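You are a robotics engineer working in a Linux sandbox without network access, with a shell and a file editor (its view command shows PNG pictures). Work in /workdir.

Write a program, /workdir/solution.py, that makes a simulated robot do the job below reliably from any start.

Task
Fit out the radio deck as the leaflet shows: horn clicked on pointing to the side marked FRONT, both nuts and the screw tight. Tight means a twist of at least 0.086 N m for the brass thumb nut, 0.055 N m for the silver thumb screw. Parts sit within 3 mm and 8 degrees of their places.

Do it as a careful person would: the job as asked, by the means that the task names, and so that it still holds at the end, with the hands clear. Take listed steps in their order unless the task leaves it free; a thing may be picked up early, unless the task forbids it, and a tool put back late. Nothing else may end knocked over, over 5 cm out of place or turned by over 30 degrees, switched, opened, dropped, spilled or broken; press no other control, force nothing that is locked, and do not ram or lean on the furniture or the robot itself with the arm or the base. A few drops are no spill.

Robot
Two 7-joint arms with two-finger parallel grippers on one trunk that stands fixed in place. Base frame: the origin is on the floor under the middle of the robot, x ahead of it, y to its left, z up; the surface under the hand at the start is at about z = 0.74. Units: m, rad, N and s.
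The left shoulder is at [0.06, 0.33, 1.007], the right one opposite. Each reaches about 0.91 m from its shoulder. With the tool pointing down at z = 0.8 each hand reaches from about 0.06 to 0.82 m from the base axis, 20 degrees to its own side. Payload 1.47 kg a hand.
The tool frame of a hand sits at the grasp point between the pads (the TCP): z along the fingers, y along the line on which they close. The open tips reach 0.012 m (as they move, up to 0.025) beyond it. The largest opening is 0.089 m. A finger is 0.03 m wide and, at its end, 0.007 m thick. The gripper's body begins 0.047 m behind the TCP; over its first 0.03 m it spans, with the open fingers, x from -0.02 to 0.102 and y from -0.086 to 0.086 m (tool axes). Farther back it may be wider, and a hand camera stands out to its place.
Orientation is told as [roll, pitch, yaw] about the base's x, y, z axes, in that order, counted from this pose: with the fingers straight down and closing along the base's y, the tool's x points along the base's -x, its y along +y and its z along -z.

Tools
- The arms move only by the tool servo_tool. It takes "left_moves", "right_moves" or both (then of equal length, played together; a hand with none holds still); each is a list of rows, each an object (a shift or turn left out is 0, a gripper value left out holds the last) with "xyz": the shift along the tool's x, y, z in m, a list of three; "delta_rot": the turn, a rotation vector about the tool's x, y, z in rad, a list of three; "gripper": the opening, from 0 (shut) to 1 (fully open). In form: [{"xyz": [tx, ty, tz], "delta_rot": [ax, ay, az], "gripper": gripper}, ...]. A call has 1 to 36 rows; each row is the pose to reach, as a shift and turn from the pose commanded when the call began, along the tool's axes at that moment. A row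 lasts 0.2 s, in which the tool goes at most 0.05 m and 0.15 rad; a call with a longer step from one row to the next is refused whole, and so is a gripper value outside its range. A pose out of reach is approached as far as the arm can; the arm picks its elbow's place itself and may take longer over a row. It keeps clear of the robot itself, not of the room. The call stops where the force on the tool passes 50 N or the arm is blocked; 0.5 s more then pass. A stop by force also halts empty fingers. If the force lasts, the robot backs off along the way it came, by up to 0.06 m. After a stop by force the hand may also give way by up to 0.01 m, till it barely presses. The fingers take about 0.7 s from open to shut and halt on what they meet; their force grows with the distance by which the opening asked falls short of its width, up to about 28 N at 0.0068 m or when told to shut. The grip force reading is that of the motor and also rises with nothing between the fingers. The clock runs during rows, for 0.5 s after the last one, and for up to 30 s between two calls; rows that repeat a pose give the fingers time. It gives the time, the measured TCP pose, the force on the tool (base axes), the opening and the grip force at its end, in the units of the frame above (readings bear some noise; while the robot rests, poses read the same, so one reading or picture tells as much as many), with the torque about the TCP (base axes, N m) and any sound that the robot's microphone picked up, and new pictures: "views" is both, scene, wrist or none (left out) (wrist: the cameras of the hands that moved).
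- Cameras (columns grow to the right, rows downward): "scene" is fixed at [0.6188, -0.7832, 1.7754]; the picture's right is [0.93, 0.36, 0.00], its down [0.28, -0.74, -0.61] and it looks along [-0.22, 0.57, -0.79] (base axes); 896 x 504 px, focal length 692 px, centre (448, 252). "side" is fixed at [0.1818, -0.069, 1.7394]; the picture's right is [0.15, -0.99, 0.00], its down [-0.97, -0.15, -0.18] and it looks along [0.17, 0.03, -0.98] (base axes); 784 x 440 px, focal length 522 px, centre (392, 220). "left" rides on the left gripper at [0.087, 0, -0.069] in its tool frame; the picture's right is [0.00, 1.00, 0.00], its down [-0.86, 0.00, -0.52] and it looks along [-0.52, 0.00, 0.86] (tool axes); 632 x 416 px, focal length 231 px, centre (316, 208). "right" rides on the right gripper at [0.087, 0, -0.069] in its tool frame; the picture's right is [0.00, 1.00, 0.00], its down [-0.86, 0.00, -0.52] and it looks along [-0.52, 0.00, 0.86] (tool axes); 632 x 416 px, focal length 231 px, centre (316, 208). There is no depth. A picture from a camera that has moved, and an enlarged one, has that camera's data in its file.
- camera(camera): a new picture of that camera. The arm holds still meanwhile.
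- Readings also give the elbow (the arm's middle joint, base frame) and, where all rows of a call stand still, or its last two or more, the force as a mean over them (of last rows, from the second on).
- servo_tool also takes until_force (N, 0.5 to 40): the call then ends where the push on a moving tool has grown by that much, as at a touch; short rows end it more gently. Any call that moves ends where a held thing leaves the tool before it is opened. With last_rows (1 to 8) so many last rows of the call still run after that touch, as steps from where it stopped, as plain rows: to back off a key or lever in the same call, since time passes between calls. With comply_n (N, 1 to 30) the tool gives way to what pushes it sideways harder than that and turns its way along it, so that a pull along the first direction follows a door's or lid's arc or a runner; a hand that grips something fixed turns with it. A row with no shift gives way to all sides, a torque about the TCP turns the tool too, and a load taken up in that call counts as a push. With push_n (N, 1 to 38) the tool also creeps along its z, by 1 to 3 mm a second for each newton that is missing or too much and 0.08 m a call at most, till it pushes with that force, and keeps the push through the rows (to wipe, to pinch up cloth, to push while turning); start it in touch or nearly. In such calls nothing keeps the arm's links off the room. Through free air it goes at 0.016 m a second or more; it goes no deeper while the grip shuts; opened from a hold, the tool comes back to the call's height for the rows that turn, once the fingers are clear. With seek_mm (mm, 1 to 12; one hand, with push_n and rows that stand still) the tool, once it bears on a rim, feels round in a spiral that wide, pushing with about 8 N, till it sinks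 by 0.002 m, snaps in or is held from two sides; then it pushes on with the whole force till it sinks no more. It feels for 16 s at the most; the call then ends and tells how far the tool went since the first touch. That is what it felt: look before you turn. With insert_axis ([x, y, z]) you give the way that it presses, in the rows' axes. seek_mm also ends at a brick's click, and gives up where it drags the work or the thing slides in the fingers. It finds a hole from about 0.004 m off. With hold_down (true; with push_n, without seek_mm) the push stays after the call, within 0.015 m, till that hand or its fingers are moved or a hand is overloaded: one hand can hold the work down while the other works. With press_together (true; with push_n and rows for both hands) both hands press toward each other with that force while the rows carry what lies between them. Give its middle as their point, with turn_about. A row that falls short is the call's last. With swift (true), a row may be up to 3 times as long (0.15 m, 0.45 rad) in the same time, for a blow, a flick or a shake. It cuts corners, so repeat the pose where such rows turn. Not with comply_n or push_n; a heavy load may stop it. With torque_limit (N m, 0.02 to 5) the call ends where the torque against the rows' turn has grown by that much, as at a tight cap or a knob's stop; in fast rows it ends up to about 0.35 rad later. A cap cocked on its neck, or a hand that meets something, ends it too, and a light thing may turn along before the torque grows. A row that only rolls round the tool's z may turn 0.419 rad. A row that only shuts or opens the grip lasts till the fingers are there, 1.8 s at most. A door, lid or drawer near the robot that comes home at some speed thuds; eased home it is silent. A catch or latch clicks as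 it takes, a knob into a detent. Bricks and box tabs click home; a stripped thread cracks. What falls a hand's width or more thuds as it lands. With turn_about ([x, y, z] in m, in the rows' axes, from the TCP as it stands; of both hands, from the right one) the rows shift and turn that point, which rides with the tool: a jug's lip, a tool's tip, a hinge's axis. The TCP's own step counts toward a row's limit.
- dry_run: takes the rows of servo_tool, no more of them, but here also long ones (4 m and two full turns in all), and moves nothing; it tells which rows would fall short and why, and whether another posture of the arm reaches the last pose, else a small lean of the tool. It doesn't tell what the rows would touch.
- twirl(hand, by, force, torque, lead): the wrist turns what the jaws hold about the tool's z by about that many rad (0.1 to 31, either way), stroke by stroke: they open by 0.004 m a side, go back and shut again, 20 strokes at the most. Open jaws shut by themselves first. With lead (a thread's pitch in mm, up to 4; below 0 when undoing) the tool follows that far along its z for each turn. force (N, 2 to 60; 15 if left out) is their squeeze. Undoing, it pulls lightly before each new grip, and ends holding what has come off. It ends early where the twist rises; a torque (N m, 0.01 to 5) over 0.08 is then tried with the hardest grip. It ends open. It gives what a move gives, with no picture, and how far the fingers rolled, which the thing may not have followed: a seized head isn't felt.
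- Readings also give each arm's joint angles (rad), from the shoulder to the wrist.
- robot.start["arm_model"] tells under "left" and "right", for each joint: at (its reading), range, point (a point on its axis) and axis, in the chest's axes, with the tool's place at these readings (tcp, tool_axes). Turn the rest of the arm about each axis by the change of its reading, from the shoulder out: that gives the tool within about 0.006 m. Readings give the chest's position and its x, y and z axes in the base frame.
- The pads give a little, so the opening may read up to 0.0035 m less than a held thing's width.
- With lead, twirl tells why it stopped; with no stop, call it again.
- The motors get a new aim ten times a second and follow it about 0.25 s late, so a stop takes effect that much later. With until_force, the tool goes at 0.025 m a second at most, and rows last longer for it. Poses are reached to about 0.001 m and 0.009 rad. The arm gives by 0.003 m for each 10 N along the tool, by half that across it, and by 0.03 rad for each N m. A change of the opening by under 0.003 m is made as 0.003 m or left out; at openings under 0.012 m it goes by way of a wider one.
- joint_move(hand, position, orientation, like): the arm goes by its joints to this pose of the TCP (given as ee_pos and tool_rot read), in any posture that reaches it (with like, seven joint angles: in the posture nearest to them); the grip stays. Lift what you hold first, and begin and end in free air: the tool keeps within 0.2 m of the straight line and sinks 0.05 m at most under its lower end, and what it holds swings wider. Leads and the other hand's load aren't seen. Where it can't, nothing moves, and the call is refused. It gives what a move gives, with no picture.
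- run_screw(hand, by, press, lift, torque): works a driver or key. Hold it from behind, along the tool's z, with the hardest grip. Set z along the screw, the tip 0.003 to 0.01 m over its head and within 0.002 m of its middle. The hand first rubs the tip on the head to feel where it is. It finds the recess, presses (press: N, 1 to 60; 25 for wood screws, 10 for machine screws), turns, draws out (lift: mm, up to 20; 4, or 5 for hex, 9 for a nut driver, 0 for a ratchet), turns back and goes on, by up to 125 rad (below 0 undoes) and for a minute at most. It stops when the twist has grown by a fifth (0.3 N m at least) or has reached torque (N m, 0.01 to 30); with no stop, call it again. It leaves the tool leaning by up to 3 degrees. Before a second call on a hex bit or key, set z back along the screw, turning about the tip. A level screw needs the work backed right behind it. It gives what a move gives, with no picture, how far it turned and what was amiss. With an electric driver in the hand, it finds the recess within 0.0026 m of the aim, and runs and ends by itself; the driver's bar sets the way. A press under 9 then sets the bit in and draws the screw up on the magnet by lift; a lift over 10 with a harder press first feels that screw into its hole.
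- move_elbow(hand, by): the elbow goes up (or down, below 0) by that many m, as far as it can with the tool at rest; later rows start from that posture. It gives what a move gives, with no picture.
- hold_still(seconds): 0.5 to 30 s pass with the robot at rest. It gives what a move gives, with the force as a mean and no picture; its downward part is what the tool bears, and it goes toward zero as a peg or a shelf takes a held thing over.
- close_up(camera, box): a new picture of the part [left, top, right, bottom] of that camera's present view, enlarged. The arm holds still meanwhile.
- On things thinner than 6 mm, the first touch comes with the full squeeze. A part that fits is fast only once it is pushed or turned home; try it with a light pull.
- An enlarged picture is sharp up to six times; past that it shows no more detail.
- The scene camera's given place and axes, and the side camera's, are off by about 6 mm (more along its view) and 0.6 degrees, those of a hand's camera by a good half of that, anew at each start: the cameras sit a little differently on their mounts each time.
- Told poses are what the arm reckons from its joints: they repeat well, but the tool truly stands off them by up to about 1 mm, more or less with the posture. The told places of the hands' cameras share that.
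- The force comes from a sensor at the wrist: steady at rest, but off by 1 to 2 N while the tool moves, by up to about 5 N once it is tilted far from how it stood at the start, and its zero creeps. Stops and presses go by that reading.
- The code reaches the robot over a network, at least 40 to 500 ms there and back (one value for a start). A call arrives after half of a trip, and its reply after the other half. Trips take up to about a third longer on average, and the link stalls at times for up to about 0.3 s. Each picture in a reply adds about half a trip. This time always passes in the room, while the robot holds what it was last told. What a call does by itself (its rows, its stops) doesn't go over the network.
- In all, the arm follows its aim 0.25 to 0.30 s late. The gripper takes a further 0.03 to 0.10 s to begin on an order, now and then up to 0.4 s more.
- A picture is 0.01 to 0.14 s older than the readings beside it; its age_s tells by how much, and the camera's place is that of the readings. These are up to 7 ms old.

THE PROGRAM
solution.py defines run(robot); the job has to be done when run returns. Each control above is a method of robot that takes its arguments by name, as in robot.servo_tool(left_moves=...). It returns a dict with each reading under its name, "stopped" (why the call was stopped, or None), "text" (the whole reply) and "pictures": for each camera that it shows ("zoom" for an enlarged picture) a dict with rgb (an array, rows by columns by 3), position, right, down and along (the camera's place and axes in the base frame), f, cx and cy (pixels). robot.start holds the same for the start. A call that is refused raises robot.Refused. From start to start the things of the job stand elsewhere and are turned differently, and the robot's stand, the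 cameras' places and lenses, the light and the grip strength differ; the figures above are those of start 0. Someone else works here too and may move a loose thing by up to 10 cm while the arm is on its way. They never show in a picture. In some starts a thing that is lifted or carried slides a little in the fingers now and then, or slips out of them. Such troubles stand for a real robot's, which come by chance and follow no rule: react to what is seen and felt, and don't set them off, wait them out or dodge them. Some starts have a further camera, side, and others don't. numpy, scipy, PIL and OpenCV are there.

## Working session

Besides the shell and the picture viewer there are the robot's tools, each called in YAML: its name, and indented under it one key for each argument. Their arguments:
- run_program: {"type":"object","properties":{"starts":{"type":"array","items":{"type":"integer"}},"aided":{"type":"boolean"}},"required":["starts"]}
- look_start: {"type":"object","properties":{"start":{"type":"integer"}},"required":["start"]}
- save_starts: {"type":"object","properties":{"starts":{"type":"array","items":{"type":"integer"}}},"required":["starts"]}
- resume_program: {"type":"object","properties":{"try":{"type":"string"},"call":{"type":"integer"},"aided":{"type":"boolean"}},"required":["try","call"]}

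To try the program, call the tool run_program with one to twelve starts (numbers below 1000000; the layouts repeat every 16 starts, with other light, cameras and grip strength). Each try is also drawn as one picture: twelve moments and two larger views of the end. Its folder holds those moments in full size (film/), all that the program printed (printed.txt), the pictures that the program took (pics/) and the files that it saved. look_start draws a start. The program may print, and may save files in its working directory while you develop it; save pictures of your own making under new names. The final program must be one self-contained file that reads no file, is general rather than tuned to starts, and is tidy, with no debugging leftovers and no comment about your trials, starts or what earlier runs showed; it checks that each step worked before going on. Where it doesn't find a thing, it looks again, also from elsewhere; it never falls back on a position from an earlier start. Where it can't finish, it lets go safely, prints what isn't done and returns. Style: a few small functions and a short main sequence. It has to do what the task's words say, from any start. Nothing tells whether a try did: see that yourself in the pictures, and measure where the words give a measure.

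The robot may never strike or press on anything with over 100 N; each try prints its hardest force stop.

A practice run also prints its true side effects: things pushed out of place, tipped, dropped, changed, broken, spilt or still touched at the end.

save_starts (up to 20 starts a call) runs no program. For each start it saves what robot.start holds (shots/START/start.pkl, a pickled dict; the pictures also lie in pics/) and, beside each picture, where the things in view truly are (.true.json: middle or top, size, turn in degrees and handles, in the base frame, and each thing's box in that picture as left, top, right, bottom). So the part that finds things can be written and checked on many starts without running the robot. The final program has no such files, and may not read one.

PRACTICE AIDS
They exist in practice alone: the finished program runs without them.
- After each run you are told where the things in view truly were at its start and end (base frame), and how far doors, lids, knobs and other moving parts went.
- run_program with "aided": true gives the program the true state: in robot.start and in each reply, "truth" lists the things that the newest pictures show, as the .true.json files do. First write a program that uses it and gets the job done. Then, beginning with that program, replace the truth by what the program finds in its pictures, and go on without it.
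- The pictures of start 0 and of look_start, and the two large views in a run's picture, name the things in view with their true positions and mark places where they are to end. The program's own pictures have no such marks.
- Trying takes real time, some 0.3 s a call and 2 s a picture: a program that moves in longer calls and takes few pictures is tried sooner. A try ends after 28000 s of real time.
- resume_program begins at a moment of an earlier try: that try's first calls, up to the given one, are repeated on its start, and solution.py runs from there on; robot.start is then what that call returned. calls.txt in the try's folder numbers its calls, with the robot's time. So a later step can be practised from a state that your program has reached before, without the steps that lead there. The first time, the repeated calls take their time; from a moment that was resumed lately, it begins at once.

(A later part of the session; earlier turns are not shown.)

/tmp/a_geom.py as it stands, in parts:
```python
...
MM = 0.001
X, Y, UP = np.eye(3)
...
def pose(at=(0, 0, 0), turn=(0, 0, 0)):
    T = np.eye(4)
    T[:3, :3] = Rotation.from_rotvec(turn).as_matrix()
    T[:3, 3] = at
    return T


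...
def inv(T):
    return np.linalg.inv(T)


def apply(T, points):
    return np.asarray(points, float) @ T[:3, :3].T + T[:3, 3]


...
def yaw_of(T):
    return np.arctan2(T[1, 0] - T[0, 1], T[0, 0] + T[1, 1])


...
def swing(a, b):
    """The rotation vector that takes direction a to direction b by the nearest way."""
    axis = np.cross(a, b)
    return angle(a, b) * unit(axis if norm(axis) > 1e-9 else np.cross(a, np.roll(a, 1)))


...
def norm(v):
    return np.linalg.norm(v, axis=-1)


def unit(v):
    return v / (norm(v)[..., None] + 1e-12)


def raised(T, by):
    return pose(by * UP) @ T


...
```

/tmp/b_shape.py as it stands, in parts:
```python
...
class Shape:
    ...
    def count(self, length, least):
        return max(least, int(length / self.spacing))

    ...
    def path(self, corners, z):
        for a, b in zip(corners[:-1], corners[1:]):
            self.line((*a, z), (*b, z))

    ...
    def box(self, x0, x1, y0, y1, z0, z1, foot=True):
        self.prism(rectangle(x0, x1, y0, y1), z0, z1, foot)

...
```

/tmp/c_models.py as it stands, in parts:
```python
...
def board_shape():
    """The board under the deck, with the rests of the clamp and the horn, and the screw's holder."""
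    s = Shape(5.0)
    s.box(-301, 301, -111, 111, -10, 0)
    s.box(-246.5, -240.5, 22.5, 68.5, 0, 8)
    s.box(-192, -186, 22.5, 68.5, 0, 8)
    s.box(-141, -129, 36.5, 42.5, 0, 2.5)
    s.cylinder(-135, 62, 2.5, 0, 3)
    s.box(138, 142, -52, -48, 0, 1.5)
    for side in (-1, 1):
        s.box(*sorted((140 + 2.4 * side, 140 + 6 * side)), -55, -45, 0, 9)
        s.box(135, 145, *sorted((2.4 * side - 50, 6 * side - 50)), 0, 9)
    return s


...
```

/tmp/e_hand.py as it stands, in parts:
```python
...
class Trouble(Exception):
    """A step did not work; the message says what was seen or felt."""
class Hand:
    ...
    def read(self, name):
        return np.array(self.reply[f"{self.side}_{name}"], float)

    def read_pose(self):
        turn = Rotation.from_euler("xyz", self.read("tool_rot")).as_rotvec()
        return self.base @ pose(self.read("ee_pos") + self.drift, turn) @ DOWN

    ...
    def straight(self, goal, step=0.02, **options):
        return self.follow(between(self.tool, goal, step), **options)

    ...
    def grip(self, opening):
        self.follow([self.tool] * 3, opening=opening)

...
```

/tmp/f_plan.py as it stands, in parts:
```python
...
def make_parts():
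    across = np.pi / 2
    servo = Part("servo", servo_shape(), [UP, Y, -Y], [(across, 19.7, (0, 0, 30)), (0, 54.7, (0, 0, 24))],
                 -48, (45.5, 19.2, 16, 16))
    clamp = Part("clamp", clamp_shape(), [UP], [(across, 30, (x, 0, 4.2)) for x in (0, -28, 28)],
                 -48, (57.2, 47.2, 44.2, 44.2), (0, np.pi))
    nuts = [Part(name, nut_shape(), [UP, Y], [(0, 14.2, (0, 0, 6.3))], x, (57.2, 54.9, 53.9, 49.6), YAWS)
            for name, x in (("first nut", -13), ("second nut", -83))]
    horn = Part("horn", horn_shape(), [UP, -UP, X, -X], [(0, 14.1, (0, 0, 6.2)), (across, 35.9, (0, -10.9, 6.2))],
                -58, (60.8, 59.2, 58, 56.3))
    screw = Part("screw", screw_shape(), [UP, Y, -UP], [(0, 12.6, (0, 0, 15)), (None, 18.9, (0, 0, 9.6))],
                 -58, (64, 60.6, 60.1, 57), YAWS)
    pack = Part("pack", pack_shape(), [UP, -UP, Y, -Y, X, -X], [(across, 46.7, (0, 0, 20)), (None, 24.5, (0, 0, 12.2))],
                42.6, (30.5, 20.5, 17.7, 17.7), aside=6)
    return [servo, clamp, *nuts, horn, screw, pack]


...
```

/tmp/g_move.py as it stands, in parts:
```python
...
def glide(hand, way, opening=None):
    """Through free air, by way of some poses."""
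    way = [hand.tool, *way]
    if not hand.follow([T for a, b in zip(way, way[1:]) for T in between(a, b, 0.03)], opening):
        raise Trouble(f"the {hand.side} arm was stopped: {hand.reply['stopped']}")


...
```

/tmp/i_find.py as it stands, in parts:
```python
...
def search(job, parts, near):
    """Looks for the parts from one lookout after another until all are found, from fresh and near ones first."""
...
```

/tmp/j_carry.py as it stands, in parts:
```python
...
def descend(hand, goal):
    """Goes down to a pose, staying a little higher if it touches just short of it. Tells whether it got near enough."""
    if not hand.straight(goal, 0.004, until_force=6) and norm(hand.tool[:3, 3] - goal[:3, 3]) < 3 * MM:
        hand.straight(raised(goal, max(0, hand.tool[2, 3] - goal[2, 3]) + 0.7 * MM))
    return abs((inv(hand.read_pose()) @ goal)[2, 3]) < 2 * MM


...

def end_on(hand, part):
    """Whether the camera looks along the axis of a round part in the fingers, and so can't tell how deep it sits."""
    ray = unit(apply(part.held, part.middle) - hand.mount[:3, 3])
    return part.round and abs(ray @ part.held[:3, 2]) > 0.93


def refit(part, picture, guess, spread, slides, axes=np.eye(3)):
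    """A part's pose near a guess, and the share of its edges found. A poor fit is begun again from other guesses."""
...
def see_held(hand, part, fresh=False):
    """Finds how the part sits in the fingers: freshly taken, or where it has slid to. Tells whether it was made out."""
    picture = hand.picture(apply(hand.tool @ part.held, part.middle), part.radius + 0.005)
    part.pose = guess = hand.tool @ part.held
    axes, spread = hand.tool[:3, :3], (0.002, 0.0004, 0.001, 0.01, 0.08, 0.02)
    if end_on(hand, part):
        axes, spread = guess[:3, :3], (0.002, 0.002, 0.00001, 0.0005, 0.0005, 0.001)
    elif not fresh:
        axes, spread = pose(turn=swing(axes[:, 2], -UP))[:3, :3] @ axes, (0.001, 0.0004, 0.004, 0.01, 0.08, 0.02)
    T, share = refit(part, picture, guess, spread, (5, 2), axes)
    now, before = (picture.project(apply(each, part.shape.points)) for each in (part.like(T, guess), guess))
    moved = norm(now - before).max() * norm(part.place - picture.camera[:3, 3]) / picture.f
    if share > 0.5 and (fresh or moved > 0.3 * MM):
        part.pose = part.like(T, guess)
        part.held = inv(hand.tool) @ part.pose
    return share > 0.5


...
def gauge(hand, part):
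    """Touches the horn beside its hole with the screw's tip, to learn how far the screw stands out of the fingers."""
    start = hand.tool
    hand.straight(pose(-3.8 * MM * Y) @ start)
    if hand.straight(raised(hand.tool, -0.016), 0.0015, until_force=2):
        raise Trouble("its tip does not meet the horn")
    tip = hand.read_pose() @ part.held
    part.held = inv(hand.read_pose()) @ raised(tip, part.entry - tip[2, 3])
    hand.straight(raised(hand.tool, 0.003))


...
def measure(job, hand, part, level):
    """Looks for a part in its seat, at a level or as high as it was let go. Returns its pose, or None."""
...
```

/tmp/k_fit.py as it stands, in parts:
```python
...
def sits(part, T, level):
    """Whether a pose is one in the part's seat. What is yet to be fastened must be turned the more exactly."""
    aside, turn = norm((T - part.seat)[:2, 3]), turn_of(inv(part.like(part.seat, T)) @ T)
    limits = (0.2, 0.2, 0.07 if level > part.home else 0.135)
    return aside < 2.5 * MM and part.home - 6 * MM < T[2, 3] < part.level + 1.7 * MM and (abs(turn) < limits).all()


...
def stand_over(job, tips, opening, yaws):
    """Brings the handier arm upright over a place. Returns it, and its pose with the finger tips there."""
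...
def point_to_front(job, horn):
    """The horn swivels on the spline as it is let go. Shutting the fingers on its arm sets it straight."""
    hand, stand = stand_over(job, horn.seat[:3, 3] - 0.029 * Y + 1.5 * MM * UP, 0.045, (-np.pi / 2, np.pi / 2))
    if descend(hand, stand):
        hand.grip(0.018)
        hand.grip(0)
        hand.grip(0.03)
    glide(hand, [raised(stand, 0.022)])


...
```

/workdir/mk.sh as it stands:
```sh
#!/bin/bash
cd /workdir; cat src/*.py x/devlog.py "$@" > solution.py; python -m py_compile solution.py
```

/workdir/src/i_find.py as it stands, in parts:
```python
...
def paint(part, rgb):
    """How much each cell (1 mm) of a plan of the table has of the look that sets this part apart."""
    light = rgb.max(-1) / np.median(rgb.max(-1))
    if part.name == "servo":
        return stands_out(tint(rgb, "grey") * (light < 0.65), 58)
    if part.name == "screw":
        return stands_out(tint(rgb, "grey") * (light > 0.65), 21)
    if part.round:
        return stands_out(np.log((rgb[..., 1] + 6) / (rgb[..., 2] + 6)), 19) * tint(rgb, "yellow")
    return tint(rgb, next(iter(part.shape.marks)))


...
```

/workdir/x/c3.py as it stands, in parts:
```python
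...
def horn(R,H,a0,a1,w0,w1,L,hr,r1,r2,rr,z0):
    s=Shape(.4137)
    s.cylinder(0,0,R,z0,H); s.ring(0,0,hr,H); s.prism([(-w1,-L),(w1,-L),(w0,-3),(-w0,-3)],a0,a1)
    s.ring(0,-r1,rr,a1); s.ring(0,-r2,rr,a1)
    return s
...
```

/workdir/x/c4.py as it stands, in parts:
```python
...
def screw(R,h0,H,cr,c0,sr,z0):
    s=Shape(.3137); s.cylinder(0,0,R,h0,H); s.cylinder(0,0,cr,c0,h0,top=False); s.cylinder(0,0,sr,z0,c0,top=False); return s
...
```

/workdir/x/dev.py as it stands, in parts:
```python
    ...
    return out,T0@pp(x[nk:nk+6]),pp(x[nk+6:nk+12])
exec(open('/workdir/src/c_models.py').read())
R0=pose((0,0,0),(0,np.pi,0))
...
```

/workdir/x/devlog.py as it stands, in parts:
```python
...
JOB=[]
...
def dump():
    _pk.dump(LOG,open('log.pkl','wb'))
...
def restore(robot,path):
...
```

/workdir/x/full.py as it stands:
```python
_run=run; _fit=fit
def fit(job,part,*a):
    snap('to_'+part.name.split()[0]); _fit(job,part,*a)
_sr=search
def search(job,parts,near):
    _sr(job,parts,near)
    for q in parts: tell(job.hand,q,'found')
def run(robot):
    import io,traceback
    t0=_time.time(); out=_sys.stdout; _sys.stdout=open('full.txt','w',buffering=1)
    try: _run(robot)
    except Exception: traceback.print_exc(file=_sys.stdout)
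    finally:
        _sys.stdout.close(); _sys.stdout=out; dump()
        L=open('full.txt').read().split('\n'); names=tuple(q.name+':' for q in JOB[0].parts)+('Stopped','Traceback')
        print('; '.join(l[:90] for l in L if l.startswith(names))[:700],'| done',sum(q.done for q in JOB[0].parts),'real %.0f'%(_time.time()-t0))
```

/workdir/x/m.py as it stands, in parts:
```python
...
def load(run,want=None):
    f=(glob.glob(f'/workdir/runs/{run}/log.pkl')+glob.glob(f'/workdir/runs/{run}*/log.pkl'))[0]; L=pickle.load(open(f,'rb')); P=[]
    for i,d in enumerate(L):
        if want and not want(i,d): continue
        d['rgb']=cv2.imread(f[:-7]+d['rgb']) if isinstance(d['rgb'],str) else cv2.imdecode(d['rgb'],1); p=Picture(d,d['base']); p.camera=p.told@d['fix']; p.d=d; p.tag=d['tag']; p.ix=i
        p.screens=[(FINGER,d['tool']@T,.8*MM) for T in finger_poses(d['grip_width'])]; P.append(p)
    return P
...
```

```bash
cd /workdir && python - <<'E'
import glob,re,collections
for name in ('nut','horn','clamp'):
  print(name); out=[]
  for f in sorted(glob.glob('runs/04[35]_*/full.txt')):
    L=open(f).read().split('\n')
    for i,l in enumerate(L):
        if l.startswith('take') and name in l:
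            k=i+1; o=[]
            while k<len(L) and not L[k].startswith(('measure','take')):
                if 'push_n' in L[k] and 'part [' in L[k]: o.append(re.search(r'part \[([^\]]*)\]',L[k]).group(1).split()[2]+('S' if 'seek' in L[k] else ''))
                k+=1
            out.append('>'.join(o))
  print(' | '.join(out))
E
grep -h -E "^(servo|clamp|first nut|second nut|horn|screw|pack):" runs/04[35]_*/full.txt runs/047*/printed.txt | sort | uniq -c
```

```text
nut
53.5 | 54. | 53.8 | 53.8 | 54.1 | 53.3 | 53.3 | 52.9 | 52.8 | 53.4 | 52.8 | 54. | 53.4 | 53.4 | 52.9 | 54.5 | 53.6 | 53.4 | 52.8 | 53.5 | 55.4>55.8S>55.7>55.7S>55.3>55.2S | 54. | 53.6 | 53.6 | 53.8 | 53.3 | 53.3 | 53.5 | 53.3 | 53.5 | 54.6 | 54.1 | 53.1 | 53.6 | 53.8 | 53.4 | 53.4 | 53.7 | 53.4 | 53.7 | 53.2 | 53.6 | 53.4 | 54.1 | 53.3 | 53.8 | 53.9 | 54.1 | 53.
horn
 | 59.5>56.8S | 57.3 | 58.4 |  | 58.5 | 58. | 57.6 | 59.9>57.3S | 57.6 | 57.2 |  | 57.3 | 57.6 | 60.3 | 60.3>57.9S | 57.3 | 58. |  | 59.9>59.3S>59.9>58.5S>60.1>58.9S | 59.9>59.1S | 57.3 | 59.8>57.1S | 58. |  | 56.6 | 57.2 | 59.7>57.8S | 59.9>57.8S | 58.1
clamp
44.4 | 44.9 | 44.7 | 54.1>54.S>44.6 | 53.7>44.4S | 44.2 | 53.6>44.5S | 50.1>44.8S | 54.2>44.6S | 45.1 | 43.9 | 44. | 43.7 | 44.5 | 44.5 | 54.2>44.6S | 44.1 | 44.8 | 53.6>44.6S | 44.8 | 53.6>44.4S | 44.4 | 53.5>44.3S | 44.
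      1 first nut: it does not come tight
      1 first nut: it does not go in
      1 horn: it does not go in
      1 horn: it slipped in the fingers
      1 pack: it does not come loose
      8 pack: it is nowhere to be seen
      1 pack: it slipped in the fingers
      1 pack: no hand gets at it
      1 screw: it does not go in
      2 screw: it does not sit in its seat
      1 screw: it is not all the way down
      3 second nut: it does not come tight
      1 second nut: the fingers did not get round it
      3 servo: it slipped in the fingers
```

```bash
cd /workdir && python - <<'E'
import re
def sub(f,a,b):
    s=open(f).read(); assert s.count(a)==1,(f,a,s.count(a)); open(f,'w').write(s.replace(a,b))
sub('src/c_models.py',"s.box(138, 142, -52, -48, 0, 1.5)","s.box(135, 145, -55, -45, 0, 1.5)")
sub('src/j_carry.py','''def end_on(hand, part):
    """Whether the camera looks along the axis of a round part in the fingers, and so can't tell how deep it sits."""
    ray = unit(apply(part.held, part.middle) - hand.mount[:3, 3])
    return part.round and abs(ray @ part.held[:3, 2]) > 0.93


''','''def sight_line(hand, part):
    """From the camera to the held part, in the tool's frame. Along it, pictures tell little."""
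    return unit(apply(part.held, part.middle) - hand.mount[:3, 3])


''')
sub('src/j_carry.py','''    if end_on(hand, part):
        axes, spread = guess[:3, :3], (0.002, 0.002, 0.00001, 0.0005, 0.0005, 0.001)
    elif not fresh:
        axes, spread = pose(turn=swing(axes[:, 2], -UP))[:3, :3] @ axes, (0.001, 0.0004, 0.004, 0.01, 0.08, 0.02)
''','''    if part.round and abs(sight_line(hand, part) @ part.held[:3, 2]) > 0.93:
        axes, spread = guess[:3, :3], (0.002, 0.002, 0.00001, 0.0005, 0.0005, 0.001)
    elif not fresh:
        aside, down = (0.003, 0.00001) if part.name == "screw" else (0.001, 0.004)  # the screw's depth is found by touch
        axes, spread = pose(turn=swing(axes[:, 2], -UP))[:3, :3] @ axes, (aside, 0.0004, down, 0.01, 0.08, 0.02)
''')
sub('src/j_carry.py','''    start = hand.tool
    hand.straight(pose(-3.8 * MM * Y) @ start)
    if hand.straight(raised(hand.tool, -0.016), 0.0015, until_force=2):
        raise Trouble("its tip does not meet the horn")
    tip = hand.read_pose() @ part.held
    part.held = inv(hand.read_pose()) @ raised(tip, part.entry - tip[2, 3])
    hand.straight(raised(hand.tool, 0.003))
''','''    hand.straight(hand.tool @ pose(-np.copysign(3.8 * MM, hand.tool[1, 1]) * Y))
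    if hand.straight(raised(hand.tool, -0.016), 0.0015, until_force=2):
        raise Trouble("its tip does not meet the horn")
    tool, ray = hand.read_pose(), sight_line(hand, part)
    part.held = pose(ray * (part.entry - (tool @ part.held)[2, 3]) / (ray @ tool[2, :3])) @ part.held
    hand.straight(raised(hand.tool, 0.003))
''')
sub('src/j_carry.py','''        if end_on(hand, part):
            gauge(hand, part)''','''        if part.name == "screw":
            gauge(hand, part)''')
sub('src/k_fit.py','''    hand, stand = stand_over(job, horn.seat[:3, 3] - 0.029 * Y + 1.5 * MM * UP, 0.045, (-np.pi / 2, np.pi / 2))
    if descend(hand, stand):
        hand.grip(0.018)
        hand.grip(0)
        hand.grip(0.03)
    glide(hand, [raised(stand, 0.022)])
''','''    tips = horn.seat[:3, 3] + (0, -0.029, 0.0015)
    for _ in range(3):
        hand, stand = stand_over(job, tips, 0.045, (-np.pi / 2, np.pi / 2))
        if descend(hand, stand):
            hand.grip(0.018)
            hand.grip(0)
            hand.grip(0.03)
        glide(hand, [raised(stand, 0.022)])
        T = measure(job, hand, horn, horn.level)
        if T is None or not 0.035 < abs(yaw_of(T)) < 0.2:
            return
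        tips[0] -= 0.015 * yaw_of(T)
''')
E
grep -n "end_on" src/*.py x/*.py; grep -h "SNAP to_\(horn\|screw\)" runs/043_start49/full.txt runs/045_start5[137]/full.txt runs/045_start5[09]/full.txt; grep -n -B1 -A3 "def restore" x/devlog.py | head -3; grep -h -A12 "take.*horn" runs/045_start59/full.txt | cut -c1-220
```

```text
x/t13.py:25:        if end_on(h,part): continue
SNAP to_horn call 466
SNAP to_screw call 538
SNAP to_horn call 480
SNAP to_screw call 535
SNAP to_horn call 509
SNAP to_screw call 668
SNAP to_horn call 447
SNAP to_screw call 518
SNAP to_horn call 507
SNAP to_screw call 563
SNAP to_horn call 466
SNAP to_screw call 524
53-KEY={'servo':'new steer','clamp':'servo clamp','nut':'thumb nut','horn':'servo horn','screw':'thumb screw','pack':'hard pack'}
54:def restore(robot,path):
55-    s=_pk.load(open('/workdir/runs/'+path,'rb')); job=Job.__new__(Job); spy=Spy(robot); spy.n=s['n']; job.hands=[]; job.parts=make_parts(); JOB.append(job)
take right lean4 spot[0.  3.2] [470] horn est [-152.73   60.55    0.26] r[4.2 0.7 8.4] | true-est [1.2 0.  0.1] yaw 9 tilt 5 #89
    until_force [472] t 842.1 tool [-152.1   58.8   27.4] F [-0.2 -0.2  0.1] T [ 0.08  0.04 -0.01] w 0.0237 
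    until_force [474] t 845.3 part [-152.3   60.9   25.7] F [ 0.2 -0.1 -0.5] T [0.02 0.03 0.  ] w 0.0144 
    until_force [487] t 855.6 part [-57.8   0.7  59.7] F [ 0.6  0.  -0.5] T [-0.01  0.11  0.  ] w 0.0141 stopped in row 4 (right hand): touch
    push_n,comply_n [488] t 858.2 part [-57.8   0.7  59.7] F [-0.5 -0.7  4.8] T [-0.01  0.1  -0.01] w 0.0141 
    push_n,seek_mm [490] t 868.7 part [-58.6   1.   57.8] F [-0.5 -0.8  1.6] T [0.   0.11 0.  ] w 0.0141 the right tool went since the first touch: [0.0011, 0.0016, -0.0021] | stopped in row 10 (right hand): it sank and 
    until_force [498] t 877.5 tool [-57.6 -29.   82.5] F [ 0.7  0.  -0.5] T [0.01 0.12 0.  ] w 0.0447 
measure [504] horn est [-58.38   0.85  58.4 ] r[ 5.7 -0.4  4.4] | true-est [ 0.6  0.  -0.7] yaw 4 tilt 6 #100
measure [509] horn est [-58.74   0.78  58.26] r[5.5 3.3 3.6] | true-est [ 0.8  0.3 -0.5] yaw 4 tilt 6 #102
    until_force [516] t 902.8 tool [-57.3  -0.   88.7] F [ 0.4 -0.2  0.2] T [ 0.02  0.08 -0.01] w 0.0 stopped in row 4 (right hand): touch
    push_n,comply_n [517] t 905.4 tool [-57.3   0.1  88.4] F [-0.1  0.3 11.3] T [0.01 0.09 0.  ] w 0.0 
   [519] ['heard: snap']
    push_n,comply_n [519] t 909.0 tool [-56.5  -0.9  87.5] F [ 0.7 -0.6 21.6] T [0.01 0.12 0.  ] w 0.0 heard: snap
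```

```bash
cd /workdir && cat > x/res.py <<'E'
import glob as _gb
def auto_restore(robot):
    t=robot.start['time']
    for f in _gb.glob('/workdir/runs/0[4-9]*/snap_to_*.pkl'):
        s=_pk.load(open(f,'rb')); d=_os.path.dirname(f)
        C=open(d+'/calls.txt').read().split('\n') if _os.path.exists(d+'/calls.txt') else []
        if 0<s['n']<len(C) and C[s['n']-1] and abs(float(C[s['n']-1].split()[1])-t)<.11:
            job=restore(robot,f[len('/workdir/runs/'):])
            if all(norm(h.read_pose()[:3,3]-h.tool[:3,3])<.004 for h in job.hands): print('restored',f); return job,f.split('snap_to_')[1][:-4]
            JOB.pop()
    raise RuntimeError('no snapshot')
def run(robot):
    import traceback
    t0=_time.time(); out=_sys.stdout; _sys.stdout=open('full.txt','w',buffering=1)
    try:
        job,name=auto_restore(robot); servo,clamp,n1,n2,horn,screw,pack=job.parts
        if name=='horn':
            fit(job,horn,click_on); screw.seat[:2,3]=horn.pose[:2,3]
        if name in('horn','screw'): fit(job,screw)
        else: fit(job,[p for p in job.parts if p.name.startswith(name)][0])
    except Exception: traceback.print_exc(file=_sys.stdout)
    finally:
        _sys.stdout.close(); _sys.stdout=out; dump()
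        L=open('full.txt').read().split('\n'); names=tuple(q.name+':' for q in JOB[0].parts)+('Stopped','Traceback')
        print('; '.join(l[:90] for l in L if l.startswith(names))[:700],'| done',sum(q.done for q in JOB[0].parts),'real %.0f'%(_time.time()-t0))
E
cat >> x/full.py <<'E'
_gg=gauge
def gauge(hand,part):
    a=part.held; _gg(hand,part); print('    gauge shift',((part.held-a)[:3,3]*1e3).round(1))
E
./mk.sh x/full.py x/res.py
```

```text
(no output)
```

resume_program:
  try: "043_start49"
  call: 538
  aided: true

```text
start 49: the program ran to its end; ended at 946 s after 41 calls; force stops 0; side effects: none; picture: runs/049_start49/film.png
truly, at the start (base frame, m): new steering servo middle [0.369, 0.139, 0.762], turned 7.0 degrees; blue servo clamp middle [0.555, 0.116, 0.76], turned -90.0 degrees; yellow hard pack middle [0.542, -0.397, 0.762], turned 30.0 degrees; brass thumb nut middle [0.436, 0.222, 0.744], turned -149.0 degrees; brass thumb nut middle [0.465, 0.115, 0.754], turned -90.0 degrees; red servo horn middle [0.538, 0.038, 0.754], turned 135.0 degrees; silver thumb screw middle [0.46, -0.24, 0.761], turned -90.0 degrees; radio deck middle [0.51, -0.1, 0.778], turned -90.0 degrees; green parts board middle [0.51, -0.1, 0.749], turned -90.0 degrees; yellow tool chest middle [0.505, 0.315, 0.764], turned -90.0 degrees; beige tent roll middle [0.412, 0.32, 0.761], turned -90.0 degrees; white cool box lid middle [0.585, 0.33, 0.757], turned -90.0 degrees; radio deck leaflet middle [0.743, -0.083, 0.873], turned -88.0 degrees; red fire extinguisher middle [0.51, 0.385, 0.774], turned -90.0 degrees; green jerry can middle [0.425, 0.398, 0.774], turned -90.0 degrees; red jerry can middle [0.425, 0.45, 0.774], turned -90.0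 degrees
truly, at the end (base frame, m): new steering servo middle [0.509, -0.052, 0.788], turned -90.0 degrees; blue servo clamp middle [0.51, -0.052, 0.797], turned -90.0 degrees; yellow hard pack middle [0.542, -0.397, 0.762], turned 30.0 degrees; brass thumb nut middle [0.509, -0.017, 0.804], turned 115.0 degrees; brass thumb nut middle [0.51, -0.087, 0.804], turned -125.0 degrees; red servo horn middle [0.498, -0.042, 0.81], turned -90.0 degrees; silver thumb screw middle [0.509, -0.042, 0.819], turned -72.0 degrees; radio deck middle [0.51, -0.1, 0.778], turned -90.0 degrees; green parts board middle [0.51, -0.1, 0.749], turned -90.0 degrees; radio deck leaflet middle [0.743, -0.083, 0.873], turned -88.0 degrees; red jerry can middle [0.425, 0.45, 0.774], turned -90.0 degrees; green jerry can middle [0.425, 0.398, 0.774], turned -90.0 degrees; white gas bottle middle [0.51, 0.448, 0.772], turned -90.0 degrees; beige tent roll middle [0.412, 0.32, 0.761], turned -90.0 degrees; roof rack middle [0.5, 0.621, 0.785], turned -90.0 degrees; red fire extinguisher middle [0.51, 0.385, 0.774], turned -90.0 degrees
 | done 1 real 87
```

resume_program:
  try: "045_start59"
  call: 466
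  aided: true

```text
start 59: the program ran to its end; ended at 982 s after 120 calls; force stops 0; side effects: none; picture: runs/050_start59/film.png
truly, at the start (base frame, m): new steering servo middle [0.335, -0.257, 0.768], turned -155.0 degrees; blue servo clamp middle [0.505, 0.116, 0.76], turned -90.0 degrees; yellow hard pack middle [0.425, -0.39, 0.762], turned -6.0 degrees; brass thumb nut middle [0.413, 0.179, 0.754], turned 14.0 degrees; brass thumb nut middle [0.433, 0.118, 0.754], turned -18.0 degrees; red servo horn middle [0.508, 0.052, 0.754], turned -81.0 degrees; silver thumb screw middle [0.42, -0.265, 0.756], turned -126.0 degrees; radio deck middle [0.46, -0.1, 0.778], turned -90.0 degrees; green parts board middle [0.46, -0.1, 0.749], turned -90.0 degrees; radio deck leaflet middle [0.686, -0.095, 0.873], turned -90.0 degrees; yellow tool chest middle [0.455, 0.315, 0.764], turned -90.0 degrees; beige tent roll middle [0.362, 0.32, 0.761], turned -90.0 degrees; white cool box lid middle [0.535, 0.33, 0.757], turned -90.0 degrees
truly, at the end (base frame, m): new steering servo middle [0.46, -0.051, 0.788], turned -89.0 degrees; blue servo clamp middle [0.46, -0.051, 0.797], turned -90.0 degrees; yellow hard pack middle [0.425, -0.39, 0.762], turned -6.0 degrees; brass thumb nut middle [0.46, -0.087, 0.804], turned -35.0 degrees; brass thumb nut middle [0.459, -0.017, 0.804], turned -68.0 degrees; red servo horn middle [0.449, -0.041, 0.81], turned -92.0 degrees; silver thumb screw middle [0.46, -0.041, 0.819], turned -78.0 degrees; radio deck middle [0.46, -0.1, 0.778], turned -90.0 degrees; green parts board middle [0.46, -0.1, 0.749], turned -90.0 degrees; radio deck leaflet middle [0.686, -0.095, 0.873], turned -90.0 degrees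; red jerry can middle [0.375, 0.45, 0.774], turned -90.0 degrees; green jerry can middle [0.375, 0.398, 0.774], turned -90.0 degrees; white gas bottle middle [0.46, 0.448, 0.772], turned -90.0 degrees; red fire extinguisher middle [0.46, 0.385, 0.774], turned -90.0 degrees; roof rack middle [0.45, 0.621, 0.785], turned -90.0 degrees; beige tent roll middle [0.362, 0.32, 0.761], turned -90.0 degrees
 | done 2 real 241
```

```bash
cd /workdir; for r in $(ls -d runs/* | tail -2); do echo $r; grep -v "^SNAP" $r/full.txt | cut -c1-200; done
```

```text
runs/049_start49
restored /workdir/runs/043_start49/snap_to_screw.pkl
take right lean0 spot[0. 5.] [546] screw est [139.81 -51.14   1.24] r[-0. -0. 15.] | true-est [ 0.1 -0.4 -0.7] yaw -0 tilt 0 #0
    until_force [548] t 918.9 tool [139.8 -51.1  36. ] F [ 0.   0.2 -0.7] T [-0.04  0.01 -0.03] w 0.0228 
    until_force [550] t 922.3 part [140.  -50.9  26.5] F [ 0.1  0.2 -1. ] T [-0.04  0.01 -0.03] w 0.0125 
    until_force [559] t 932.3 part [-60.8  -2.   63.9] F [ 0.2  0.3 -0.3] T [-0.02  0.03 -0.02] w 0.0122 stopped in row 8 (right hand): touch
    gauge shift [ 0.1  0.  -0.1]
    until_force [572] t 939.5 part [-58.4  -0.4  59. ] F [-0.1  0.1 -0.7] T [-0.03  0.01 -0.02] w 0.0122 stopped in row 4 (right hand): touch
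    push_n,comply_n [573] t 942.1 part [-58.4  -0.4  59. ] F [-0.5 -0.4  5.5] T [-0.07  0.02 -0.03] w 0.0122 
measure [579] screw est [-58.06   0.14  59.24] r[ 0.1 -0.1 30.1] | true-est [ 0.3 -1.3 -0.9] yaw 18 tilt 0 #14
runs/050_start59
restored /workdir/runs/045_start59/snap_to_horn.pkl
take right lean4 spot[0.  3.2] [470] horn est [-152.76   60.58    0.26] r[4.2 0.7 8.4] | true-est [1.2 0.  0.1] yaw 9 tilt 5 #0
    until_force [472] t 840.6 tool [-152.8   59.4   28.1] F [ 0.5 -0.1 -0.3] T [0.02 0.08 0.  ] w 0.0237 
    until_force [474] t 844.0 part [-152.8   60.5   25.3] F [ 0.6 -0.1 -0.9] T [0.02 0.08 0.  ] w 0.0141 
    until_force [487] t 853.4 part [-57.8   1.1  60.4] F [ 0.7 -0.3 -0.3] T [0.04 0.12 0.  ] w 0.0135 stopped in row 3 (right hand): touch
    push_n,comply_n [488] t 856.0 part [-58.5   1.2  58. ] F [-0.2 -0.4  5.2] T [0.01 0.14 0.  ] w 0.0135 
    until_force [497] t 865.7 tool [-56.9 -28.8  82.6] F [ 0.8 -0.2 -0.2] T [0.04 0.13 0.  ] w 0.0447 
measure [503] horn est [-58.21   1.14  58.63] r[ 5.6 -0.5  4.7] | true-est [ 0.4  0.1 -0.6] yaw 5 tilt 6 #11
    until_force [508] t 877.6 tool [-58.9 -28.7  81.7] F [ 0.4 -0.2 -0.5] T [0.03 0.07 0.  ] w 0.0447 
measure [514] horn est [-58.08   0.67  58.  ] r[ 5.4 -0.3 -1.5] | true-est [ 0.6  0.2 -0.5] yaw -1 tilt 6 #14
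measure [516] horn est [-58.31   1.17  58.71] r[ 5.7  0.3 -1.6] | true-est [ 0.6  0.  -0.9] yaw -1 tilt 6 #16
    until_force [523] t 898.4 tool [-57.7   0.5  89. ] F [ 0.7 -0.2  0. ] T [ 0.05  0.09 -0.01] w 0.0 stopped in row 4 (right hand): touch
    push_n,comply_n [524] t 901.0 tool [-57.8   1.3  88.8] F [ 0.2  0.6 11.1] T [ 0.05  0.07 -0.01] w 0.0 
   [526] ['heard: snap']
    push_n,comply_n [526] t 904.6 tool [-57.2  -0.2  87.7] F [ 0.7 -0.5 21.9] T [-0.02  0.17 -0.01] w 0.0 heard: snap
measure [531] horn est [-58.29   0.12  55.77] r[ 0.3  0.1 -2.6] | true-est [0.7 0.9 0. ] yaw -2 tilt 0 #19
take right lean35 spot[-12.5   5. ] [535] screw est [159.41 -47.73   6.24] r[ 34.7 106.6 106.6] | true-est [ 0.7  0.8 -0.4] yaw -36 tilt 90 #20
    until_force [537] t 921.9 tool [168.5 -34.8  29.7] F [ 0.5 -0.4 -0.5] T [ 0.08  0.11 -0.01] w 0.0219 
    until_force [539] t 925.3 part [159.  -46.7  31.3] F [ 0.5 -0.4 -0.4] T [ 0.07  0.1  -0.01] w 0.012 
    until_force [546] t 938.8 part [  5.2 -67.    6.3] F [ 0.3  0.1 -0.3] T [-0.01  0.03 -0.02] w 0.012 stopped in row 8 (right hand): touch
take right lean45 spot[-11.    3.8] [552] screw est [  4.96 -67.14   6.24] r[ 87.8 -23.3 -23.3] | true-est [ 0.5  0.3 -0.5] yaw 150 tilt 90 #23
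    until_force [554] t 953.0 tool [ -6.4 -86.   29. ] F [ 0.1 -0.4 -0.4] T [ 0.02 -0.01  0.02] w 0.0219 
    until_force [556] t 956.2 part [  5.3 -67.1  30.8] F [ 0.1 -0.5 -0.2] T [0.06 0.01 0.02] w 0.012 
    until_force [566] t 969.1 part [-58.2  -3.2  63.4] F [ 0.4 -0.4 -0.2] T [0.09 0.04 0.02] w 0.012 stopped in row 8 (right hand): touch
    gauge shift [ 0.4  0.  -0.5]
    until_force [579] t 975.6 part [-58.4   0.6  60.5] F [ 0.2  0.  -0.7] T [ 0.08  0.01 -0.01] w 0.012 stopped in row 4 (right hand): touch
    push_n,comply_n [580] t 978.2 part [-58.4   0.5  60.4] F [-0.2  0.6  5.5] T [ 0.12  0.07 -0.01] w 0.012 
measure [586] screw est [-58.26   0.48  60.23] r[ -0.1  -0.2 -90.1] | true-est [ 0.3  0.7 -1.2] yaw 12 tilt 0 #37
```

```bash
cd /workdir && sed -i 's/-58, (64, 60.6, 60.1, 57), YAWS)/-58, (64, 61.2, 60.1, 57), YAWS)/' src/f_plan.py && for s in 0 1 2 3; do echo "== $s"; grep -v -E "^    |^SNAP|^ARMED|heard" runs/046_start$s/full.txt | awk '/^found/&&NR<9{next}1' | cut -c1-150 | sed 's/ r\[/ r[/; s/  */ /g' | awk '{k=$1$2$3; if(k!=p)print; p=k}' | tail -n 26; done
```

```text
== 0
Stopped the second nut could not be fitted
measure [554] servo est None #149
take left lean0 spot[0. 3.2] [558] horn est [-136.02 61.65 0.04] r[-0. -0. -1.5] | true-est [-0.6 -1.4 -0.7] yaw -1 tilt 0 #150
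DROP at [-58. 1. 106.] call 566
horn: it slipped in the fingers
measure [573] horn est None #153
measure [578] horn est None #155
measure [583] horn est None #157
take right lean12 spot[-9. 3.2] [676] horn est [ -86.36 -162.39 -9.63] r[ -4.6 -5.3 173.4] | true-est [-1.1 1.5 -0.9] yaw -7 tilt 180 #172
take right lean4 spot[0. 3.2] [693] horn est [142.49 -4.19 0.2 ] r[ 3.2 3.9 150.1] | true-est [-0.9 0.7 0.8] yaw -30 tilt 180 #175
horn: it does not go in
take right lean0 spot[0. 3.2] [787] horn est [-147.43 0.42 -0.26] r[ 0. 0. -1.4] | true-est [-0.7 1.1 0. ] yaw 179 tilt 180 #211
horn: it does not go in
take right lean4 spot[0. 3.2] [880] horn est [-147.85 0.44 0.24] r[ 2.4 3.3 -0.1] | true-est [-1.6 -0. -0.1] yaw -180 tilt 180 #247
horn: it does not go in
take right lean4 spot[0. 3.2] [976] horn est [-148.16 2.04 0.23] r[ 2.3 3.3 -1. ] | true-est [-1. 0.4 -0.1] yaw 179 tilt 180 #284
measure [1052] horn est [-57.29 0.07 48.31] r[ 3.1 -0.8 -2.1] | true-est [ -0.4 -33.4 -39.7] yaw -179 tilt 27 #317
measure [1057] horn est None #319
measure [1062] horn est None #321
horn: it does not sit in its seat
Stopped the horn could not be fitted
take right lean0 spot[0. 7.] [1072] pack est [128.53 89.87 -0.36] r[ 0. -0. 172.5] | true-est [-1.2 1.2 -0.3] yaw 172 tilt 0 #323
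DROP at [98. 55. 76.] call 1080
pack: it slipped in the fingers
take right lean19 spot[0. 7.] [1091] pack est [85.53 68.6 13.9 ] r[ -12.8 -19.2 -118.3] | true-est [-1.4 1.4 1.1] yaw -121 tilt 20 #326
measure [1124] pack est [44.43 -0.73 16.78] r[-0.6 -0.6 0. ] | true-est [0.1 0.5 0.1] yaw 0 tilt 0 #340
== 1
first nut: it slipped in the fingers
take right lean0 spot[0. 5.] [215] first nut est [-123. -23.28 -0.06] r[-0. 0. 90.] | true-est [-0. -1.5 -2. ] yaw -3 tilt 0 #60
measure [239] first nut est [-13.01 0.16 53.76] r[ 0.2 0. 30. ] | true-est [ 0.2 -1. -1.8] yaw -66 tilt 0 #70
take right lean0 spot[0. 5.] [243] second nut est [-321.81 -73.29 -10. ] r[ -0. 0. -90.] | true-est [-0.3 -0.6 -2. ] yaw -59 tilt 0 #71
 [250 t467.0] servo_tool stopped=stopped in row 8 (right hand): the held thing left the tool; the commanded pose is now the measured one
second nut: it slipped in the fingers
DROP at [-11. -81. 153.] call 258
take left lean0 spot[0. 5.] [273] second nut est [-234.31 -46.27 -0.06] r[ 0. -0. -30.] | true-est [ 0.4 -0.4 -1.8] yaw -52 tilt 0 #76
measure [296] second nut est [-82.96 0.24 53.69] r[ 0.1 -0.1 -75.1] | true-est [ 1. 0.1 -1. ] yaw -96 tilt 0 #86
measure [298] servo est [-47.64 -0.03 16.05] r[-0.2 -0.7 0. ] | true-est [ 1.1 -0. -0.9] yaw -0 tilt 0 #88
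take left lean0 spot[-9. 5.] [302] horn est [-130.02 19.95 -0.26] r[ -0. 0. -135.7] | true-est [ 1. 0.4 -0.4] yaw -135 tilt 0 #89
DROP at [-146. 12. 47.] call 310
horn: it slipped in the fingers
take left lean4 spot[0. 3.2] [321] horn est [-129.61 9.34 0.28] r[ 3.3 -4.4 -131.4] | true-est [ 1.3 -0.5 -0.1] yaw -131 tilt 5 #92
measure [362] horn est [-57.51 0.59 58.79] r[ 5.6 0. -2.7] | true-est [ 1.4 -0.4 -1.1] yaw -2 tilt 6 #107
measure [377] horn est [-58.42 -0.28 56.98] r[ 0.1 -0.3 -2.3] | true-est [ 0.9 -0.8 -1.4] yaw -2 tilt 0 #110
take right lean0 spot[0. 5.] [385] screw est [140.39 -52.27 -0.26] r[-0. 0. 15.] | true-est [-0.4 0.7 0.3] yaw -0 tilt 0 #111
DROP at [ 86. -38. 72.] call 393
screw: it slipped in the fingers
screw: no hand has a clear way to take it
Stopped the screw could not be fitted
take right lean0 spot[0. 7.] [494] pack est [297.46 31.21 -0.36] r[ -0. -0. 120.] | true-est [-0.2 -1.4 -1.5] yaw 120 tilt 0 #133
DROP at [75. 3. 77.] call 503
pack: it slipped in the fingers
take right lean0 spot[0. 7.] [539] pack est [72.74 10.87 29.94] r[-0. -0. 14.7] | true-est [-0.5 -1.1 -1.9] yaw 15 tilt 0 #141
measure [569] pack est [42.83 -0.39 16.42] r[-0.1 -0.4 0. ] | true-est [-0.1 -0.8 -1.2] yaw -0 tilt 0 #155
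== 2
DROP at [-71. 11. 114.] call 325
horn: it slipped in the fingers
take left lean23 spot[0. 3.2] [335] horn est [-71.36 11.46 52.06] r[ 6.2 -22.1 11.1] | true-est [ 1.9 -0.8 2. ] yaw 11 tilt 23 #104
take left lean5 spot[0. 3.2] [351] horn est [-156.33 -5.49 0.39] r[ 5.4 1.1 60.5] | true-est [ 0.1 -0.5 0.6] yaw 60 tilt 5 #107
measure [394] horn est [-57.33 0.62 58.89] r[ 5.8 -1.2 -2. ] | true-est [ 0.4 -1. -1.1] yaw -2 tilt 6 #122
measure [409] horn est [-58.13 0.06 57.47] r[ 0.1 -0.2 -0.9] | true-est [-0.2 -1.6 -1.5] yaw -1 tilt 0 #125
take right lean0 spot[0. 5.] [417] screw est [186.56 -19.06 6.24] r[90. -1.6 -1.6] | true-est [-1.9 -0.8 -0.3] yaw -2 tilt 90 #126
DROP at [ 71. -20. 68.] call 425
screw: it slipped in the fingers
screw: it is nowhere to be seen
Stopped the screw could not be fitted
take right lean9 spot[0. 5.] [665] pack est [ 21.66 -132.79 -2.97] r[ 3.8 -7.7 112.6] | true-est [-0.9 -0.5 -0.2] yaw 113 tilt 8 #245
DROP at [ 52. -9. 115.] call 673
pack: it slipped in the fingers
measure [680] pack est None #248
measure [685] pack est None #250
measure [690] pack est None #252
take right lean0 spot[0. 7.] [700] pack est [ 52.91 -18.49 28.9 ] r[-0. -0. 4.6] | true-est [-1.4 -1.6 0.4] yaw 5 tilt 0 #256
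pack: it does not go in
take right lean0 spot[0. 7.] [790] pack est [190.12 26.77 -0.36] r[-0. -0. 0.] | true-est [-1.4 -1.1 -0.5] yaw 0 tilt 0 #290
pack: it does not go in
take right lean0 spot[0. 7.] [883] pack est [188.28 25.83 -0.36] r[-0. -0. 0.] | true-est [-1.2 -1.2 -0.5] yaw 0 tilt 0 #326
pack: it does not go in
take right lean0 spot[0. 7.] [973] pack est [189.25 25.81 -0.36] r[-0. -0. -0.3] | true-est [-1. -1.2 -0.4] yaw 0 tilt 0 #360
pack: it does not go in
Stopped the pack could not be fitted
== 3
measure [350] servo est [-47.98 0.32 15.78] r[-0.4 -0.3 2. ] | true-est [ 0.9 -1.4 -1.4] yaw -0 tilt 0 #107
take right lean0 spot[0. 3.2] [354] horn est [-135. 62.76 0.04] r[-0. 0. -2.7] | true-est [ 0.4 -1.9 -1.8] yaw -2 tilt 0 #108
DROP at [-110. 42. 92.] call 362
horn: it slipped in the fingers
take right lean5 spot[0. 3.2] [372] horn est [-107.25 57.36 0.35] r[ 4.9 0.6 -3. ] | true-est [ 0.7 -1.2 -1. ] yaw -3 tilt 5 #111
horn: it does not go in
take right lean5 spot[0. 3.2] [447] horn est [-219.82 -11.87 0.37] r[ 5. 0.9 -0.8] | true-est [ 0.7 -1.5 -0.9] yaw -1 tilt 5 #139
measure [483] horn est [-57.72 1.05 58.82] r[ 5.6 0.4 -3.5] | true-est [ 0.3 -1.5 -1.9] yaw -3 tilt 6 #152
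measure [498] horn est [-57.57 -0.4 57.02] r[ 0.2 0.3 -3.4] | true-est [ 0.3 -1.5 -2. ] yaw -3 tilt 0 #155
take right lean35 spot[-12.5 5. ] [502] screw est [114.13 -53.69 6.24] r[80.9 46.7 46.7] | true-est [ 0.8 -0.9 -0.5] yaw -119 tilt 90 #156
DROP at [138. -9. 43.] call 510
screw: it slipped in the fingers
take right lean35 spot[-9. 3.2] [527] screw est [117.66 -10.04 6.24] r[55.3 87.5 87.5] | true-est [-0. -1.5 -0.8] yaw 116 tilt 90 #160
measure [576] screw est None #179
measure [582] screw est [-58.51 -2.78 63.18] r[ -0.2 -0.4 180. ] | true-est [ 3.4 -10.8 -4.1] yaw -172 tilt 90 #181
measure [587] screw est [-56.26 -0.89 64.48] r[ -0.2 0. 180. ] | true-est [ 1.2 -13. -5.3] yaw -172 tilt 90 #183
screw: it does not sit in its seat
screw: it is nowhere to be seen
screw: no hand has a clear way to take it
Stopped the screw could not be fitted
take left lean8 spot[0. 7.] [731] pack est [ 119.9 -138.46 -2.92] r[ 4.7 7.8 -89.2] | true-est [-0.3 0.7 -0.5] yaw -89 tilt 8 #248
 [738 t1539.4] servo_tool stopped=stopped in row 13 (left hand): the held thing left the tool; the commanded pose is now the measured one
pack: it slipped in the fingers
DROP at [-30. -73. 136.] call 746
take right lean13 spot[0. 5.] [754] pack est [ 89.66 -76.27 11.13] r[ 18.5 8.3 -48.3] | true-est [-0.6 -0.6 1. ] yaw -47 tilt 20 #251
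measure [785] pack est [43.2 -0.42 17.24] r[-0.2 -0.1 -0.1] | true-est [-0. -1.2 -1.1] yaw -0 tilt 0 #265
```

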